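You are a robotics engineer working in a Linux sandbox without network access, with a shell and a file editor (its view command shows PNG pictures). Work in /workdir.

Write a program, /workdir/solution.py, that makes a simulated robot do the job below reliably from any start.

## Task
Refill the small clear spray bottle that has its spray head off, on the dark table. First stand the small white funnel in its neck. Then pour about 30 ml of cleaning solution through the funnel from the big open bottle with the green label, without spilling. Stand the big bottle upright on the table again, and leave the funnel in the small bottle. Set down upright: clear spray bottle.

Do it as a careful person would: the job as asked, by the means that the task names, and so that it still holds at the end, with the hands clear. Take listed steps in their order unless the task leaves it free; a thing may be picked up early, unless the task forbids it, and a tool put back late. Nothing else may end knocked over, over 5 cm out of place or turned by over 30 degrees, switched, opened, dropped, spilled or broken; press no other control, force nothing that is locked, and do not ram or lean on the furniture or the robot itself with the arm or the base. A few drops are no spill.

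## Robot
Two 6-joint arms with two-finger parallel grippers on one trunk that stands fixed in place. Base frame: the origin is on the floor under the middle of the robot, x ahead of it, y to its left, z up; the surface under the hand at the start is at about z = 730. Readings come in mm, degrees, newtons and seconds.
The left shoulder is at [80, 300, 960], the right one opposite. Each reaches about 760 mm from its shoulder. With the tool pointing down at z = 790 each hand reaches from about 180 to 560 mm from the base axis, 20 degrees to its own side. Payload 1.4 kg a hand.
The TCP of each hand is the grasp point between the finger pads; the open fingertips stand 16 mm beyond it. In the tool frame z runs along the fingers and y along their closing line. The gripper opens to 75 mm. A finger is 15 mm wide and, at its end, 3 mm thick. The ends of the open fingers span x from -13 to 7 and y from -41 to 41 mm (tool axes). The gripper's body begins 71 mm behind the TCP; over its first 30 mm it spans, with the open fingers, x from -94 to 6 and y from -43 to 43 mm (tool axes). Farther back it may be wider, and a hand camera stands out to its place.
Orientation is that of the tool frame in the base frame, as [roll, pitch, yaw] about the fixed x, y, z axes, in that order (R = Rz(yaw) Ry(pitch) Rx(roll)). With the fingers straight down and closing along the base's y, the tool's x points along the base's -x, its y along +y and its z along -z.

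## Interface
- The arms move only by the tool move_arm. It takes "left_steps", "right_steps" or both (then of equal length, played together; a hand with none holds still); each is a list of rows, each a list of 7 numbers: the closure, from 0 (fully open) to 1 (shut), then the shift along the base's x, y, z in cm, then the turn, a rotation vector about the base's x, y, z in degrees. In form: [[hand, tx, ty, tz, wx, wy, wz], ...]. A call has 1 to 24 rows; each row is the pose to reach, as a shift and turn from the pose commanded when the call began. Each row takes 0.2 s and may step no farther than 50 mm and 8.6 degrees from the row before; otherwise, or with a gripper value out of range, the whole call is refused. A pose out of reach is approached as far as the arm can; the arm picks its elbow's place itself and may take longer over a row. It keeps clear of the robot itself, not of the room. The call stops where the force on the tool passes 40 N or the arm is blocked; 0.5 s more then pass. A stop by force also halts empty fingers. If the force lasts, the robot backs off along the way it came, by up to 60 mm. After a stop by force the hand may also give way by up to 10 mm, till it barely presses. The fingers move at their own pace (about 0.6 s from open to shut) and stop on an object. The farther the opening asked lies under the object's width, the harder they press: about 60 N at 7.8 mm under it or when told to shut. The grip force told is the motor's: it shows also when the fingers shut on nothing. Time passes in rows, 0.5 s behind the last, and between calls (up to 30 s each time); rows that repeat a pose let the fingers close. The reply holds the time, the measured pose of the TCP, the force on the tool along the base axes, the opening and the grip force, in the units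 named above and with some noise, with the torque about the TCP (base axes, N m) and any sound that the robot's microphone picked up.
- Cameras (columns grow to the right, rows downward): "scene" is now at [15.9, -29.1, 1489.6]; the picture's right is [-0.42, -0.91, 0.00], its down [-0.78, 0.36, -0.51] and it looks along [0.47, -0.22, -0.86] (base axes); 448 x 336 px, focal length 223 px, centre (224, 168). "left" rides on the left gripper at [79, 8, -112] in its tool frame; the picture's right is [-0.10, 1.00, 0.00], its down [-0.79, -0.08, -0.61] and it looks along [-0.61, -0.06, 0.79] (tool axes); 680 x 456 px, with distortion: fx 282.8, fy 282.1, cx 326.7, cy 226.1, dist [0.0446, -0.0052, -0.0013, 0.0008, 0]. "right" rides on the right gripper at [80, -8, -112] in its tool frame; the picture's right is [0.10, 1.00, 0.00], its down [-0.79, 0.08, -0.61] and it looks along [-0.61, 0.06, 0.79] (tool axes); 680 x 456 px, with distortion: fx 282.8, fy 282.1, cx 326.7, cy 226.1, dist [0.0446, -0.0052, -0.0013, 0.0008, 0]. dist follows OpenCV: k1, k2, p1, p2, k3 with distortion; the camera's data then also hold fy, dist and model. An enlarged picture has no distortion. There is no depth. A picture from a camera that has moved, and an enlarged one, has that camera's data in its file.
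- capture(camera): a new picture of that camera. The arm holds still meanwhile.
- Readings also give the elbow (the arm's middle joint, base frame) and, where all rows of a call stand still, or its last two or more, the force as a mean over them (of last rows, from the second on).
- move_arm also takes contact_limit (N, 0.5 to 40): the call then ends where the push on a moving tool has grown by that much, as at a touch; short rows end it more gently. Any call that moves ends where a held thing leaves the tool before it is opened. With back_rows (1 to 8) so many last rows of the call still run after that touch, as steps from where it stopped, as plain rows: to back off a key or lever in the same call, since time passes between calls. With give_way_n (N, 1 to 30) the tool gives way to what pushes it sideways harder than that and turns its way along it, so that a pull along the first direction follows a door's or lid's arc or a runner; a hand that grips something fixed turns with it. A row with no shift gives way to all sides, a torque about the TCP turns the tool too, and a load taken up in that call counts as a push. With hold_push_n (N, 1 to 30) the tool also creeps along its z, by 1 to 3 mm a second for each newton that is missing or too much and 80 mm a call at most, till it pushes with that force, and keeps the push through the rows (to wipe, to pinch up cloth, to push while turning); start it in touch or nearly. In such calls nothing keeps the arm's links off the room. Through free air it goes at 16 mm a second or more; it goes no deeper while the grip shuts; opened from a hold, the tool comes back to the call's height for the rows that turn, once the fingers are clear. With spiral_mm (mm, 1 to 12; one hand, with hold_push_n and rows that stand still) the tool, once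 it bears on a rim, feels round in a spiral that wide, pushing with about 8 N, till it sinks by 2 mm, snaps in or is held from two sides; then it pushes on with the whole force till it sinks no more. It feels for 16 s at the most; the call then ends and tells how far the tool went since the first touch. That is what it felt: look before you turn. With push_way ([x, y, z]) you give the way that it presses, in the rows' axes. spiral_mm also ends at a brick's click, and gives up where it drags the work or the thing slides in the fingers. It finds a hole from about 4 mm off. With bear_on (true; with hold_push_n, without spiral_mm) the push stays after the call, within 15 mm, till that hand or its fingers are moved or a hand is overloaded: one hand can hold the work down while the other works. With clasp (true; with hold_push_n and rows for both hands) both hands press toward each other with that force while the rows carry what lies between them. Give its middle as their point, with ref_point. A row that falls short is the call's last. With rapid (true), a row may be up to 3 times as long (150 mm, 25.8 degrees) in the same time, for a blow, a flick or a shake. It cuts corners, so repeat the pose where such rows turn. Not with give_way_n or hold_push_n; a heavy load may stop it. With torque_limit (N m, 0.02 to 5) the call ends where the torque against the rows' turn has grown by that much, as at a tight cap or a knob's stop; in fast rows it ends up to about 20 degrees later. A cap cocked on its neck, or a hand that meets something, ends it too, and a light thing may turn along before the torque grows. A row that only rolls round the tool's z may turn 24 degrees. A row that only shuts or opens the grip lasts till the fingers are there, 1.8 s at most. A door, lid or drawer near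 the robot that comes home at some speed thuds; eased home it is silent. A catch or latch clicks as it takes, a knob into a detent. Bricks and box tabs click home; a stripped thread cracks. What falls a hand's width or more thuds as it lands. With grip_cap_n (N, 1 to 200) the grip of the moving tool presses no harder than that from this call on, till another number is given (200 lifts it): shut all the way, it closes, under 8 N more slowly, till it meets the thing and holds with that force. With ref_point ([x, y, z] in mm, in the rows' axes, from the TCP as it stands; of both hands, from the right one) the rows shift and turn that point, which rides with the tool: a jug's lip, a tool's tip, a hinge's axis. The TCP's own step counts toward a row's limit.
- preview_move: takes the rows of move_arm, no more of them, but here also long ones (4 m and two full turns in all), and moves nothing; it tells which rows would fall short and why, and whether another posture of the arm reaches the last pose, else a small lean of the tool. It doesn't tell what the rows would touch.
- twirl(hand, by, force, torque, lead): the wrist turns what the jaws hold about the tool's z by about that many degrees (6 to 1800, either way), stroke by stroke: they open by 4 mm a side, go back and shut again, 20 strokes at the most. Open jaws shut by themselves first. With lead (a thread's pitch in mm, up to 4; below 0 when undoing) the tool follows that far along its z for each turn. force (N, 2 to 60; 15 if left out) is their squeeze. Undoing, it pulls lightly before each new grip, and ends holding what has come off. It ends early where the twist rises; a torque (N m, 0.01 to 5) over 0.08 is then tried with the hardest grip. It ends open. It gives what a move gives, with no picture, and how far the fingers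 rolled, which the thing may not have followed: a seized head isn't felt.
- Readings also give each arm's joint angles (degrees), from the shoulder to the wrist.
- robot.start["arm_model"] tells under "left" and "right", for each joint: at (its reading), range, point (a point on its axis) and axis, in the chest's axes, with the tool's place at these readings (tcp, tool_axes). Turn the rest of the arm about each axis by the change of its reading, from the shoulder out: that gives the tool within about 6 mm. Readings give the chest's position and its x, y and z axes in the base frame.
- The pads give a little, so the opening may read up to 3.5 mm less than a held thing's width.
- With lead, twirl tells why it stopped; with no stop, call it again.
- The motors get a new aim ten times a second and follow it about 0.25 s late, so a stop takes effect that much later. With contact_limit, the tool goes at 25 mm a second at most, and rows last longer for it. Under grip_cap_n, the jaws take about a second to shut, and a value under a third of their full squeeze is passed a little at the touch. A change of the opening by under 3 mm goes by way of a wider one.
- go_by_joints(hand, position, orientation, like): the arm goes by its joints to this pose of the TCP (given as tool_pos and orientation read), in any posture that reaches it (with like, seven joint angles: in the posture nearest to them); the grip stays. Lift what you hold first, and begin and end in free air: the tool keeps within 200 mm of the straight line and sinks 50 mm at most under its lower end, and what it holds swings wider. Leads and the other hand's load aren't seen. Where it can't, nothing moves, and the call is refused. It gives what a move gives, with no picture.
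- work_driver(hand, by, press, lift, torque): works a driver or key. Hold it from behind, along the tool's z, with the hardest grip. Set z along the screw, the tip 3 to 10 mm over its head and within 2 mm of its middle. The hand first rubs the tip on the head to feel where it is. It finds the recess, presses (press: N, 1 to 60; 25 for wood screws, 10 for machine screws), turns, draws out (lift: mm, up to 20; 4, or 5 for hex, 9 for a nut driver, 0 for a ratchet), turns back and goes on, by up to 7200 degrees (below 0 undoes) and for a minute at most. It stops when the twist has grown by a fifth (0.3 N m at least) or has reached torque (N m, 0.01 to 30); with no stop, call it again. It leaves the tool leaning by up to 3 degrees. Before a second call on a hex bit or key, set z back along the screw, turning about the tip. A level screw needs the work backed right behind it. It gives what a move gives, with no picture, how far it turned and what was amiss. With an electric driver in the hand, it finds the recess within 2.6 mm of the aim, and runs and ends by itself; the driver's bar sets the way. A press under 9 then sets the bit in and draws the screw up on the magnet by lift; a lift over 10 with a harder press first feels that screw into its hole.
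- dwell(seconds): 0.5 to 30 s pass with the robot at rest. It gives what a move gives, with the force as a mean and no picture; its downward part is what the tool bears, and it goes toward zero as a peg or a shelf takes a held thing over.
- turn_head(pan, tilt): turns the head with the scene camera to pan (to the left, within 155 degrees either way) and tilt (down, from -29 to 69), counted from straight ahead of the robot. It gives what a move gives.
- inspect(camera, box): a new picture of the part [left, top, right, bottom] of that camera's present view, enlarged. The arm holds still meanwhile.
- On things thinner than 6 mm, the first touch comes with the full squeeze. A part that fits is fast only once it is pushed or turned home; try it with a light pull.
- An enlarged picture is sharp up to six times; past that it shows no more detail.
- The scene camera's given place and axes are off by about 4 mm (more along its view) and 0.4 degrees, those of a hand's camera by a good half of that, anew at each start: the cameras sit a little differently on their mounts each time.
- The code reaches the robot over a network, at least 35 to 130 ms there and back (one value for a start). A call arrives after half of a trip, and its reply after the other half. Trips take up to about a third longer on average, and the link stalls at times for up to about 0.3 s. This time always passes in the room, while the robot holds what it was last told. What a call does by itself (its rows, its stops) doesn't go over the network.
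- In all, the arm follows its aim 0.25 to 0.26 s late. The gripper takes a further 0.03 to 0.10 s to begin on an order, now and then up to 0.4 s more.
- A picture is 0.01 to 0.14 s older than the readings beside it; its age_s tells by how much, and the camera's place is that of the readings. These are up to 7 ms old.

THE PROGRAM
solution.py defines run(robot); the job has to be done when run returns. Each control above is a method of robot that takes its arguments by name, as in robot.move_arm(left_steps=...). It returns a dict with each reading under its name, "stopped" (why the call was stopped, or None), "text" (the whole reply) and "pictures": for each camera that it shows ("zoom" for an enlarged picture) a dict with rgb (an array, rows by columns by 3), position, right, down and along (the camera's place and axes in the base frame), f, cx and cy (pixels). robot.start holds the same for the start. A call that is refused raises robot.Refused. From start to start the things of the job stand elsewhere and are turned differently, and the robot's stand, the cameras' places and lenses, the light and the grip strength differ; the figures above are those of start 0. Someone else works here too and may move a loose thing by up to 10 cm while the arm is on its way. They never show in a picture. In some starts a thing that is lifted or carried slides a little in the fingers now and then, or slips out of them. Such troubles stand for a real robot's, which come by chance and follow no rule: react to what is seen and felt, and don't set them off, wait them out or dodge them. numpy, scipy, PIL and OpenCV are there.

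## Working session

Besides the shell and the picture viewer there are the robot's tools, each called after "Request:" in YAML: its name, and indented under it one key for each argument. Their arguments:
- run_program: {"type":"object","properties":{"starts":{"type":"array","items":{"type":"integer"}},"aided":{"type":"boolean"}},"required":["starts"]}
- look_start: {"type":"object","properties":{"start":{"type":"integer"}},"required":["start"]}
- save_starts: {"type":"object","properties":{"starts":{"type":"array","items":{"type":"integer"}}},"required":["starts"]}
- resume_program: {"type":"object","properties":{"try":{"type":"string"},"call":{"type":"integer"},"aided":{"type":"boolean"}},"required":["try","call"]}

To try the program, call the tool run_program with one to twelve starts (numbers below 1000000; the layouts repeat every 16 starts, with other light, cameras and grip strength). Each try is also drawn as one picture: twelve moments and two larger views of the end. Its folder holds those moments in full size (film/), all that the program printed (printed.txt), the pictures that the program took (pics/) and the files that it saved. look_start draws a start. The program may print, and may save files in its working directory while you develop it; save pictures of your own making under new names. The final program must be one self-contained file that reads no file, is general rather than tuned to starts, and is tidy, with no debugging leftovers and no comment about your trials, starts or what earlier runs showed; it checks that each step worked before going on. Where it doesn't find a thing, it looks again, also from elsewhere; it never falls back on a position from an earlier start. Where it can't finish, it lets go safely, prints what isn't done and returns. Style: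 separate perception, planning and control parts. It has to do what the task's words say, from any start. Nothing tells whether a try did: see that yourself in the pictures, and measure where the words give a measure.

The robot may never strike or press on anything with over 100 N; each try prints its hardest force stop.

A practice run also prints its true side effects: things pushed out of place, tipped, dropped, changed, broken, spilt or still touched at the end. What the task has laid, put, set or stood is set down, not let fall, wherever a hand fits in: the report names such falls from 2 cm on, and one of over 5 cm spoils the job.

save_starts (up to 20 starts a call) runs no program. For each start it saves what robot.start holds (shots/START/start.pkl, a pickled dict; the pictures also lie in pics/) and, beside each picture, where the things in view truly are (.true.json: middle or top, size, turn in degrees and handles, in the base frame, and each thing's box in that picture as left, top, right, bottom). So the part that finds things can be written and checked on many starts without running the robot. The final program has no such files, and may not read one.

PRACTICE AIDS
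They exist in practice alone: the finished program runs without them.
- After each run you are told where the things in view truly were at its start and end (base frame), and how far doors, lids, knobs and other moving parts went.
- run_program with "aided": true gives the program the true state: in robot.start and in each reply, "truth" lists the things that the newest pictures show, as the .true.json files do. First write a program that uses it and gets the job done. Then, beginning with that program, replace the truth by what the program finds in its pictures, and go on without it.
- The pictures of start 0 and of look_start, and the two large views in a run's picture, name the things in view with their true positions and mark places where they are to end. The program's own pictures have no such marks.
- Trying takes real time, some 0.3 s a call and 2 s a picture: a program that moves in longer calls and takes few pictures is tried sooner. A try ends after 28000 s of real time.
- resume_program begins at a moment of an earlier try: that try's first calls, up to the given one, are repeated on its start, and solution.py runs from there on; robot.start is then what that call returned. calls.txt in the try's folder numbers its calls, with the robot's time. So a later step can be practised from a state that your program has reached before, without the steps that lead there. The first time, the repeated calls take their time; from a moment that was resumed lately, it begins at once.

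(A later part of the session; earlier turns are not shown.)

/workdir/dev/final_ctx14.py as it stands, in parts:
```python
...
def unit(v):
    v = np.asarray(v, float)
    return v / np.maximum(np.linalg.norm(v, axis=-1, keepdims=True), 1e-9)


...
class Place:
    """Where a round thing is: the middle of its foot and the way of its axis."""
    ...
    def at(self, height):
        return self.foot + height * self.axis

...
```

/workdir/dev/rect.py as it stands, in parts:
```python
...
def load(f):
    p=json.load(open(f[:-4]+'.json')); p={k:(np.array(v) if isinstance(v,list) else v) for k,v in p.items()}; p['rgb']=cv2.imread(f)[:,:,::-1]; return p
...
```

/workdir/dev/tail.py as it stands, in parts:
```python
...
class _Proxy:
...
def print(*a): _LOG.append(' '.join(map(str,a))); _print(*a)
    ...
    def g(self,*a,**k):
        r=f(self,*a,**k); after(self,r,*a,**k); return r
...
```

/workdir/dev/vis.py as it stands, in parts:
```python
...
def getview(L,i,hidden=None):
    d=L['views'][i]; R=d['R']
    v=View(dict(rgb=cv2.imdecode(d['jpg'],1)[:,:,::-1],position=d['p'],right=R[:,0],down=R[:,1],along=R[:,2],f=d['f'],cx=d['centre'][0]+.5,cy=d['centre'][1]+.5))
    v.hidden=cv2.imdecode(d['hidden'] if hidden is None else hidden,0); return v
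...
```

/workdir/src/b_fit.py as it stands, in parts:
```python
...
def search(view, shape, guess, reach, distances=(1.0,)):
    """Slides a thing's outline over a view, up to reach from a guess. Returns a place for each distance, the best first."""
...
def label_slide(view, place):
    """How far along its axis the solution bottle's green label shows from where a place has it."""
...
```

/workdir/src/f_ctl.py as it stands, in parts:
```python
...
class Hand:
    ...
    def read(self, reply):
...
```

```bash
cd /workdir; cat > dev/t87.py <<'E'
import glob,re,sys,os,numpy as np
o=[]
for d in [d for a in sys.argv[1:] for d in sorted(glob.glob('/workdir/runs/'+a))]:
    if not os.path.exists(d+'/log.txt'): continue
    H=None
    for l in open(d+'/log.txt'):
        if ' plan ' in l and 'Pour' in l: H=re.search(r'pitch=(\d+), height=(\d+)',l).groups()
        if H and ' held ' in l and 'B[' in l:
            v=[np.array(x.split(),float) for x in re.findall(r'\[([-\d. ]+)\]',l)[:3]]
            h=78-v[0]@np.radians(v[1]); o.append((round(h-int(H[1])),H,d[-12:],l.split()[0],'z believed %.0f'%v[2][2])); H=None
o.sort(); print(len(o),np.percentile([x[0] for x in o],[10,50,90])); [print(x) for x in o[:6]+o[-9:]]
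E
python3 dev/t87.py '039*' '04*' '054*'; grep -n "" runs/054_start215/log.txt | grep -A22 " 3[56][0-9].[0-9] .*plan\|:3[456][0-9].[0-9] .*plan" | cut -c1-170 | grep -v "^\S* *\["
```

```text
81 [-6. -3. -1.]
(-9, ('25', '100'), '039_start139', '128.6', 'z believed 816')
(-7, ('25', '110'), '040_start155', '149.3', 'z believed 816')
(-7, ('25', '78'), '039_start140', '118.2', 'z believed 798')
(-7, ('25', '78'), '044_start173', '128.4', 'z believed 815')
(-7, ('25', '78'), '049_start201', '164.4', 'z believed 833')
(-7, ('33', '74'), '039_start136', '129.8', 'z believed 800')
(-1, ('33', '100'), '054_start219', '227.9', 'z believed 815')
(-1, ('33', '74'), '054_start215', '156.6', 'z believed 820')
(0, ('25', '100'), '044_start191', '97.7', 'z believed 820')
(0, ('25', '100'), '049_start207', '99.5', 'z believed 821')
(1, ('33', '100'), '054_start214', '163.4', 'z believed 806')
(8, ('25', '78'), '054_start212', '372.9', 'z believed 811')
(10, ('33', '74'), '054_start215', '491.3', 'z believed 820')
(15, ('25', '78'), '054_start210', '327.0', 'z believed 798')
(17, ('33', '74'), '054_start215', '382.3', 'z believed 819')
133:346.5 #235 f466 v78 plan ['right', '25 Grip(yaw=(25), pitch=33, height=74, pad=(-3, 0, 0))', '24 Pour(yaw=(-15), skew=-15)', '31 (Pose(p=array([398.2, 200. , 902.9]),
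134:362.2 #237 f466 v78 travel left [397.  201.9 905.1] lag [ 0.1 -0.7  0.   0.4  0.9  0.4]
135:362.2 #238 f471 v79 sight left spray bottle with the funnel [383.1 -69.7 735.5] [5.7 2.2] s1.00 m0.85 (rigid 0.21 cone 0.83 body 0.85) S[399, -62, 777] t0
136:366.6 #239 f471 v79 travel right [ 550.8 -287.4  904.8] lag [-0.2  0.3 -0.2 -0.1 -0.4  0. ]
137:366.6 #240 f474 v80 sight right solution bottle [ 686.5 -229.5  742.4] [-2.9  0.8] s1.00 m0.77 B[678, -226, 808] t0
138:369.3 #242 f477 v81 sight right solution bottle [ 681.3 -225.4  741.5] [-1.   1.6] s0.62 m0.77 B[678, -226, 808] t0
139:371.2 #244 f482 v82 sight right solution bottle [ 679.2 -224.8  741.9] [-0.2  1.7] s0.81 m0.65 B[678, -226, 808] t0
140:373.1 #246 f487 v83 sight right solution bottle [ 680.3 -223.   741.4] [-1.2  1.2] s0.86 m0.66 B[678, -226, 808] t0
141:374.7 #248 f490 v84 sight right solution bottle [ 679.9 -222.1  740.9] [-3.4  0.5] s0.52 m0.94 B[678, -226, 808] t0
142:376.1 #250 f493 v85 sight right solution bottle [ 679.2 -221.8  742.2] [-1.8  0.7] s0.64 m0.86 B[678, -226, 808] t0
143:377.4 #251 f493 v85    go err [2.6 0.5 6.9] [ 0.  -1.1  0.1]
144:377.4 #252 f496 v86 sight right solution bottle [ 677.7 -222.9  756.6] [-0.4  1.5] s0.54 m0.87 B[678, -226, 808] t0
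145:378.8 #254 f500 v87 sight right solution bottle [ 678.4 -223.   757.8] [-0.4  1.5] s0.56 m0.82 B[678, -226, 808] t0
146:382.3 #257 f516 v88 held [ 9.6 -0.3  8.8] [-47.2  -0.6 -32.4] s0.64 m0.66 open 61.3 49.6 | at [ 679.4 -221.5  819.1] t1.7 B[678, -226, 808] t0
147:388.1 #261 f519 v89 held [11.5  0.1  6.9] [-46.1  -0.1 -34. ] s0.59 m0.74 open 61.3 50.1 | at [ 664.  -227.3  942.3] t14.6 B[666, -227, 929] t11
148:388.1 #261 f519 v89 grip height 91.34 of 74
149:402.2 #264 f519 v89 travel right [372.6  45.4 914.6] lag [-0.  -0.2  0.5 -0.5  0.1 -0.1]
150:402.2 #265 f522 v90 held [10.4 -0.1  7.9] [-43.4   0.  -37.4] s0.60 m0.80 open 61.3 49.4 | at [362.   48.4 907.1] t52.3 B[366, 39, 900] t54
151:402.2 #265 f522 v90 grip height 91.05 of 74
152:405.7 #268 f532 v92 held [10.4  0.   8. ] [-43.3  -0.1 -37.5] s0.60 m0.82 open 61.3 49.4 | at [368.9  50.9 923.9] t58.0 B[371, 44, 917] t60
153:405.7 #268 f532 v92 grip height 91.08 of 74
154:411.2 #272 f542 v94 held [10.7 -0.1  7.9] [-43.   -0.1 -37.8] s0.60 m0.80 open 61.3 49.8 | at [325.9 -36.5 894.1] t68.0 B[329, -41, 891] t71
155:411.2 #272 f542 v94 grip height 91.27 of 74
```

```bash
cd /workdir; sed -n '/^def locate/,/^def near_side/p' src/b_fit.py; cat > dev/t88.py <<'E'
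exec(open('/workdir/dev/vis.py').read())
import re
jumps=[]; labs=[]
for d in [d for a in sys.argv[1:] for d in sorted(glob.glob('/workdir/runs/'+a))]:
    if not os.path.exists(d+'/log.pkl'): continue
    L=pickle.load(open(d+'/log.pkl','rb')); last=None; k=0
    for l in open(d+'/log.txt'):
        if ' plan ' in l: last=None; k=0
        if ' sight ' in l and 'solution bottle' in l:
            foot,ax=[np.array(x.split(),float) for x in re.findall(r'\[([-\d. ]+)\]',l)[:2]]
            F=L['fits'][int(l.split()[2][1:])-1]; v=getview(L,F['view'],F['hidden']); g=Place(foot,unit(np.r_[np.radians(ax),1]))
            s=label_slide(v,g); s+=label_slide(v,Place(g.at(s),g.axis)); labs.append(s)
            j=0 if last is None else foot[2]-last; jumps.append(j); last=foot[2]
            if abs(j)>5 or abs(s)>5: print(d[-12:],'look',k,'v%d jump %.1f label %.1f z %.0f'%(F['view'],j,s,foot[2]))
            k+=1
print(len(jumps),np.percentile(jumps,[1,10,50,90,99]),np.percentile(labs,[1,10,50,90,99]))
E
python3 dev/t88.py '054*' '049*' '044*' '040*'
```

```text
def locate(view, shape, guess, reach, lean=4.0):
    """Finds a thing that lies within reach of a guess and leans from it by about so much at most."""
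    count = int(reach / np.linalg.norm(guess.at(shape.height / 2) - view.frame.p) / 0.035)
    first, *others = search(view, shape, guess, reach, 1 + 0.03 * np.arange(-count, count + 1))
    sightings = []
    for start, loose in ((first, 2.0), (first, 5.0), (guess, 4.0), *((other, 4.0) for other in others)):
        if len(sightings) < 3 or max(sighting.match for sighting in sightings) < 0.75:
            sightings.append(fit(view, shape, start, guess, max(reach / 2, 5), lean, loose))
    return judged(view, shape, max(sightings, key=lambda sighting: sighting.match))


def fit_apart(view, ready):
    """Sightings of the spray bottle and of the funnel, which may lean in its neck, from their common place."""
    hidden, view.hidden = view.hidden, view.hidden.copy()
    funnel = fit(view, READY_FUNNEL, ready, ready, 3, 5, loose=3.0)
    READY_FUNNEL.hide(view, funnel.place)
    bottle = fit(view, READY_BOTTLE, ready, ready, 3, 2, loose=1.5)
    if bottle.match < 0.75:
        bottle = fit(view, FILLED_BOTTLE, ready, ready, 3, 2, loose=1.5)
    view.hidden = hidden
    return bottle, funnel


def near_side(view, place, heights):
054_start210 look 6 v67 jump 14.9 label -15.0 z 735
054_start210 look 7 v68 jump 1.2 label -15.0 z 737
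054_start210 look 8 v69 jump 3.4 label -15.5 z 740
054_start212 look 6 v71 jump 13.3 label -15.0 z 747
054_start212 look 7 v72 jump 0.7 label -14.5 z 748
054_start215 look 6 v85 jump 14.4 label -14.5 z 757
054_start215 look 7 v86 jump 1.2 label -15.5 z 758
054_start215 look 6 v106 jump 13.0 label -15.0 z 755
054_start215 look 7 v107 jump -1.3 label -12.5 z 754
426 [-1.68 -0.7   0.    1.5   4.18] [-15.   -0.5   0.5   1.5   2. ]
```

```bash
cd /workdir; ls; ls dev | head -150; wc -l src/*; cat dev/build.sh
```

```text
__pycache__
dev
pics
runs
shots
solution.py
src
start0
a1.py
all_left.png
all_right.png
all_scene.png
build.sh
cal.py
cov0.txt
dec.pkl
ds.py
e1.py
e10.py
e11.py
e12.py
e13.py
e14.py
e15.py
e16.py
e17.py
e2.py
e3.py
e4.py
e5.py
e6.py
e7.py
e8.py
e9.py
ed.py
final_ctx11.py
final_ctx14.py
gd.py
jr.py
kin.py
lg.sh
lib0.py
lips.pkl
loc.pkl
m.png
m1.png
m2.png
mont.py
o_0.txt
o_12.txt
o_4.txt
o_8.txt
o_a.txt
o_b.txt
rect.py
refit.py
rows.py
scenes.pkl
scenes_old.pkl
sf.py
src_ctx10
src_ctx11
src_ctx13a
src_ctx14a
src_ctx7
src_ctx8
src_ctx9
src_v1
summ.py
t1.py
t10.py
t11.py
t12.py
t13.py
t14.py
t15.py
t16.py
t17.py
t18.py
t19.py
t2.py
t20.py
t21.py
t22.py
t23.py
t24.py
t25.py
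t26.py
t27.py
t3.py
t30.py
t31.py
t32.py
t33.py
t34.py
t35.py
t4.py
t40.py
t41.py
t42.py
t43.py
t44.py
t45.py
t46.py
t47.py
t48.py
t49.py
t5.py
t50.py
t51.py
t52.py
t53.py
t54.py
t55.py
t56.py
t57.py
t6.py
t60.py
t61.py
t62.py
t63.py
t64.py
t7.py
t70.py
t71.py
t72.py
t73.py
t74.py
t75.py
t76.py
t77.py
t78.py
t79.py
t8.py
t80.py
t81.py
t82.py
t83.py
t84.py
t85.py
t86.py
t87.py
t88.py
t9.py
tail.py
tr.py
vis.py
x0.py
x47.py
x48.py
x49.py
x60.py
x61.py
x70.py
x71.py
x73.py
   113 src/a_head.py
   409 src/b_fit.py
   202 src/c_survey.py
   238 src/d_kin.py
   395 src/e_plan.py
   311 src/f_ctl.py
   451 src/g_job.py
  2119 total
#!/bin/bash
# build.sh [extra files...] : dev build.  build.sh final : the clean program
cd /workdir
if [ "$1" = final ]; then cat src/[a-y]_*.py > solution.py; else cat src/[a-y]_*.py "$@" dev/tail.py > solution.py; fi
python3 -m py_compile solution.py && wc -l solution.py
```

```bash
cd /workdir; cat src/f_ctl.py
```

```text
# ======================================================================================
# Control
# ======================================================================================

class Trouble(Exception):
    """A step didn't work out."""
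    attempts = 1  # how many of the job's attempts it uses up


class Slip(Trouble):
    """A held thing has slid in the fingers or left them, which is no fault of the place where it happened."""


class Impasse(Trouble):
    """No way on can be seen, and trying again is unlikely to find one."""
    attempts = 4


# How far each joint's command has to lead before friction lets the joint move,
# and how far the joint gives to a torque (degrees to the newton metre).
FRICTION_LEAD = np.array([0.19, 0.48, 0.38, 0.30, 0.24, 0.21])
COMPLIANCE = np.array([0.8, 0.8, 0.8, 7.3, 7.3, 7.3])
SWINGS = (-50, -30, -14, 14, 30, 50)  # by which a held thing may have turned between the pads


class Camera:
    """Takes enlarged pictures of a place; frame() tells where the camera is."""

    def __init__(self, rig, name):
        picture = rig.robot.start["pictures"][name]
        self.rig, self.name, self.lens = rig, name, View(picture)
        self.bend = picture.get("dist", [0.0])[0]

    def frame(self):
        return self.lens.frame

    def pixels(self, points):
        local = self.frame().into(points)
        flat = local[:, :2] / np.maximum(local[:, 2:], 1.0)
        return self.lens.centre + self.lens.f * flat * (1 + self.bend * np.minimum(np.sum(flat ** 2, 1, keepdims=True), 3))

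    def picture(self, box):
        box = [int(round(edge)) for edge in box]
        return self.placed(View(self.rig.robot.inspect(camera=self.name, box=box)["pictures"]["zoom"]))

    def zoom(self, points=None, margin=0.0):
        """A picture of some points and a margin round them, or of the whole view."""
        size = np.array(self.lens.size, float)
        middle, half = size / 2, size / 2
        if points is not None:
            pixels = self.pixels(points)
            low, high = np.clip(pixels.min(0), 0, size), np.clip(pixels.max(0), 0, size)
            margin *= self.lens.f / max(self.frame().into(points.mean(0))[2], 60)
            half = size * np.clip(((high - low + 2 * margin) / size).max(), 1 / 6, 1) / 2
            middle = np.clip((low + high) / 2, half, size - half)
        return self.rig.masked(self.picture((*(middle - half), *(middle + half))), self.name)

    def panorama(self, points, overview):
        """One large picture of some points, joined from pictures enlarged four times."""
        size = np.array(self.lens.size)
        tile, pixels = size // 4, np.clip(self.pixels(points), 0, size)
        counts = np.clip(np.ceil(np.ptp(pixels, axis=0) / tile), 1, 4).astype(int)
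        corner = np.clip((pixels.min(0) + pixels.max(0) - counts * tile) // 2, 0, size - counts * tile)
        corners = [[corner + tile * (column, row) for column in range(counts[0])] for row in range(counts[1])]
        tiles = [[self.picture((*low, *(low + tile))) for low in row] for row in corners]
        return self.rig.masked(joined(tiles, overview), self.name)

    def sight(self, shape, guess, reach, others=()):
        """Where a thing is that should be within reach of a guess; others are (shape, place) of what may hide it."""
        for _ in range(2):
            view = self.zoom(shape.surface(guess), 0.8 * reach + 3)
            hide_nearer(view, others, guess)
            sighting = locate(view, shape, guess, reach)
            if sighting.good or (reach <= 10 and sighting.will_do(shape)):
                return sighting.place
            reach += 20
        raise Trouble(f"the {shape.name} isn't where it was")

    def placed(self, view):
        self.lens.frame = view.frame
        return view


class HandCamera(Camera):
    def __init__(self, rig, hand):
        super().__init__(rig, hand.side)
        self.hand, self.calibrated = hand, False
        self.mount = Pose(hand.pose.into(self.lens.frame.p), hand.pose.R.T @ self.lens.frame.R)

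    def frame(self):
        return Pose(self.hand.pose.out(self.mount.p), self.hand.pose.R @ self.mount.R)

    def placed(self, view):
        view.frame = self.frame()
        return view

    def calibrate(self):
        """Corrects the camera's place on the hand by where it sees the fingertips."""
        tips = Fingertips(self.hand.pose, self.hand.opening)
        view = self.zoom(tips.points, 12)
        view.hidden[:] = 0
        sighting = fit(view, tips, search(view, tips, tips.place, 7)[0], tips.place, 2.0, 0.001, loose=1.5)
        if sighting.match > 0.6:
            self.mount = self.mount.shifted((tips.place.foot - sighting.place.foot) @ self.hand.pose.R)
            self.calibrated = True


@dataclass
class Load:
    """A held thing: its place in the tool's frame, its width between the pads and its weight in N.

    It goes back to its origin by the poses of way_back, the last first, and by the posture above.
    """
    shape: Shape
    held: Place
    width: float
    origin: Place
    above: np.ndarray
    way_back: tuple = ()
    weight: float = 0.0
    uses: int = 0  # how often a step has been begun with this grip


class Hand:
    """One arm and its gripper. Commands lead each joint by its friction and by its sag under a load."""

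    def __init__(self, rig, side):
        self.rig, self.side = rig, side
        self.arm = Arm(rig.robot.start, side)
        self.read(rig.robot.start)
        self.aim, self.command = self.pose, self.joints
        self.leads = np.array([-FRICTION_LEAD, FRICTION_LEAD])
        self.closure = 0.0
        self.load = None
        self.camera = HandCamera(rig, self)

    def read(self, reply):
        self.pose = Pose(np.array(reply[f"{self.side}_tool_pos"], float),
                         Rotation.from_euler("xyz", reply[f"{self.side}_orientation"], degrees=True).as_matrix())
        rounded = np.array(reply[f"{self.side}_joint angles"], float)[JOINTS]
        self.joints = self.arm.solve([self.pose], rounded)[0][0]
        self.opening = float(reply[f"{self.side}_opening"])
        self.grip_force = float(reply[f"{self.side}_grip_force"])
        self.force = np.array(reply[f"{self.side}_wrist_force"], float)

    def send(self, poses, closures=None, **options):
        """Plays one row for each pose. Where the robot won't go on, the hand goes back a little the way it came."""
        if not poses[0].near(self.aim, 45, 8):
            self.send([self.aim.toward(poses[0], part) for part in np.linspace(0, 1, 13)[1:]])
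        way = [self.aim, *poses]
        reply = self.rows(poses, closures or [self.closure] * len(poses), **options)
        if reply["stopped"]:
            raise (Slip if "left the tool" in str(reply["stopped"]) else Trouble)(str(reply["stopped"]))
        if "out of reach" in reply["text"]:
            self.rows([next((pose for pose in way if pose.near(self.pose, 40, 7)), self.pose)], [self.closure])
            self.command = self.joints
            raise Trouble(f"the {self.side} arm can't go on")

    def rows(self, poses, closures, **options):
        rows = [[float(value) for value in (closure, *(pose.p - self.aim.p) / 10, *turn_vector(pose.R @ self.aim.R.T))]
                for pose, closure in zip(poses, closures)]
        reply = self.rig.take(self.rig.robot.move_arm(**{f"{self.side}_steps": rows}, **options))
        self.aim, self.closure = poses[-1], closures[-1]
        if reply["stopped"] or "out of reach" in reply["text"]:
            self.aim, self.command = self.pose, self.joints
        return reply

    def sag(self, path):
        """How far the held thing's weight bends each joint in some postures."""
        if self.load is None:
            return np.zeros_like(path)
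        p, R, pivots, axes = self.arm.chain(path)
        lever = (p + R @ self.load.held.at(0.35 * self.load.shape.height))[:, None] - pivots
        return COMPLIANCE * np.sum(np.cross(lever / 1000, -self.load.weight * UP) * axes, -1)

    def play(self, path, learn=True):
        """One call through a few postures. With learn, the leads are corrected by how it ended."""
        start, anchor, way, commands = self.joints, self.joints, np.zeros(6), [self.command]
        for joints, sag in zip(path, self.sag(path)):
            moving = np.abs(joints - anchor) > 0.06
            way, anchor = np.where(moving, np.sign(joints - anchor), way), np.where(moving, joints, anchor)
            led = np.clip(anchor + np.where(way > 0, self.leads[1], self.leads[0]) - sag, *(self.arm.limits + [0.3, -0.3]).T)
            commands.append(np.where(way != 0, led, commands[-1]))
        self.send(self.arm.poses(commands[1:]))
        self.command, lag = commands[-1], anchor - self.joints
        if np.abs(lag).max() > 5:
            raise Trouble(f"the {self.side} arm lags behind")
        if learn:
            concerned = np.array([way < 0, way > 0]) | (np.abs(anchor - start) > 3)
            self.leads += np.where(concerned & (np.abs(lag) > 0.08), np.clip(0.6 * lag, -1.0, 1.0), 0)

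    def follow(self, path, speed=150.0, learn=True):
        """Goes along a path of joint angles, easing in and out; speed is the hand's, in mm/s."""
        path = np.vstack([self.joints, path])
        p, R = self.arm.chain(path)[:2]
        steps = np.maximum(np.linalg.norm(np.diff(p, axis=0), axis=1),
                           6 * np.linalg.norm(turn_vector(R[1:] @ R[:-1].transpose(0, 2, 1)), axis=1))
        bends = np.abs(np.diff(path, axis=0)).max(1) * np.interp(self.arm.slack(path[1:]), (10, 40), (8, 2.5))
        run = np.r_[0, np.cumsum(np.maximum(steps, bends) + 1e-6)]
        rows = run[-1] / (0.2 * min(speed, 170))
        calls = int(rows / 18) + 1
        count = min(int(np.ceil(1.2 * rows / calls)) + 1, 24)
        pace = np.minimum(np.minimum(np.arange(count) + 1, count - np.arange(count) - 0.5), 3.0)
        for call in range(calls):
            marks = (call + np.cumsum(pace) / pace.sum()) * run[-1] / calls
            self.play(np.array([np.interp(marks, run, column) for column in path.T]).T, learn)

    def go(self, pose, speed=60.0, learn=True):
        """Goes straight to a pose, or nearly to one that is just out of reach."""
        path = straight(self.arm, [self.pose, self.arm.within_reach(pose, self.joints)], self.joints)
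        if path is None:
            raise Trouble(f"the {self.side} arm can't reach {np.round(pose.p)}")
        self.follow(path[1:], speed, learn)

    def creep(self, shift):
        """Goes on by a few millimetres. A joint that keeps its way keeps its lead, so the hand doesn't jerk."""
        step = self.arm.solve([self.pose.shifted(shift)], self.joints)[0][0] - self.joints
        onward = step * (self.command - self.joints - self.leads.mean(0)) > 0
        turned_back = self.joints + step + 0.8 * np.where(step > 0, self.leads[1], self.leads[0])
        command = np.where(onward, self.command + step, np.where(np.abs(step) > 0.04, turned_back, self.command))
        self.send(self.arm.poses(np.linspace(self.command, command, 4)[1:]))
        self.command = command

    def set_opening(self, opening, rows=2, force=None):
        closures = np.linspace(self.closure, np.clip(1 - opening / FULL_OPENING, 0, 1), rows + 1)[1:]
        options = {} if force is None else {"grip_cap_n": force}
        self.send([self.aim] * rows, list(closures), **options)

    def open_round(self, width):
        if abs(self.opening - opening_round(width)) > 3:
            self.set_opening(opening_round(width), 5)

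    def load_place(self):
        return self.load.held.out_of(self.pose)

    def holds(self):
        return self.load is not None and self.opening > self.load.width - 8

    def check_load(self, view=None, strict=True):
        """Looks how the held thing lies in the fingers now. Returns its place. Unless strict, it need only be felt."""
        shape, guess = self.load.shape, self.load_place()
        view = view or self.camera.zoom(shape.surface(guess), 10)
        sightings = [fit_held(view, shape, guess, 4, 6, loose) for loose in (2.5, 8.0, 1.0)]
        if max(sighting.match for sighting in sightings) < 0.65:
            swung = [self.load.held.out_of(self.pose.turned(angle * self.pose.R[:, 1], self.pose.p)) for angle in SWINGS]
            sightings += [fit_held(view, shape, place, 6, 8, 8.0) for place in swung]
        sighting = likeliest_hold(sightings, guess, self.pose.p)
        if not self.holds() or (strict and not sighting.will_do(shape)):
            raise Trouble(f"the {shape.name} isn't in the fingers as it should be")
        if sighting.will_do(shape):
            self.load.held = sighting.place.into(self.pose)
        elif shape is BIG:
            self.load.held = by_label(view, guess).into(self.pose)
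        return self.load_place()

    def notice_slide(self):
        """Whether the held thing's top has clearly moved in the fingers. Only then is its new place taken."""
        held, top = self.load.held, self.load.shape.height
        self.check_load(strict=False)
        if np.linalg.norm(self.load.held.at(top) - held.at(top)) < 6.0:
            self.load.held = held
        return self.load.held is not held

    def drift(self, pose, vertical):
        """How far things will seem to shift on the way to a pose, as the hand leans by as much as the vertical seems to."""
        way = pose.p - self.pose.p
        return turn(turn_between(vertical, UP)) @ way - way

    def pose_for(self, place):
        """The tool's pose that brings the held thing to a place."""
        now = self.load_place()
        return self.pose.turned(turn_between(now.axis, place.axis), now.foot).shifted(place.foot - now.foot)


class Rig:
    """The robot: two hands and the head's camera."""

    def __init__(self, robot):
        self.robot, self.time = robot, 0.0
        self.hands = {side: Hand(self, side) for side in ("left", "right")}
        self.head = Camera(self, "scene")

    def take(self, reply):
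        for hand in self.hands.values():
            hand.read(reply)
        self.time = float(reply["t"])
        return reply

    def wait(self, seconds):
        self.take(self.robot.dwell(seconds=seconds))

    def other(self, hand):
        return self.hands[OTHER[hand.side]]

    def turn_head(self, pan, tilt):
        self.take(self.robot.turn_head(pan=float(pan), tilt=float(tilt)))
        return self.head.zoom()

    def masked(self, view, camera):
        """Marks what the robot itself hides in a view."""
        view.hide(np.array([[x, y, z] for x, y, z in np.stack(np.meshgrid(*np.transpose(BEAM)), -1).reshape(-1, 3)]))
        for hand in self.hands.values():
            margin = 1.5 if camera == hand.side else 6.0
            for hull in finger_hulls(hand.opening):
                view.hide(hand.pose.out(hull), margin)
            if camera != hand.side:
                centres, radii = hand.arm.balls(hand.joints, hand_balls(hand.opening))
                view.hide_balls(centres[0][radii > 11.9], radii[radii > 11.9] + margin)
        return view
```

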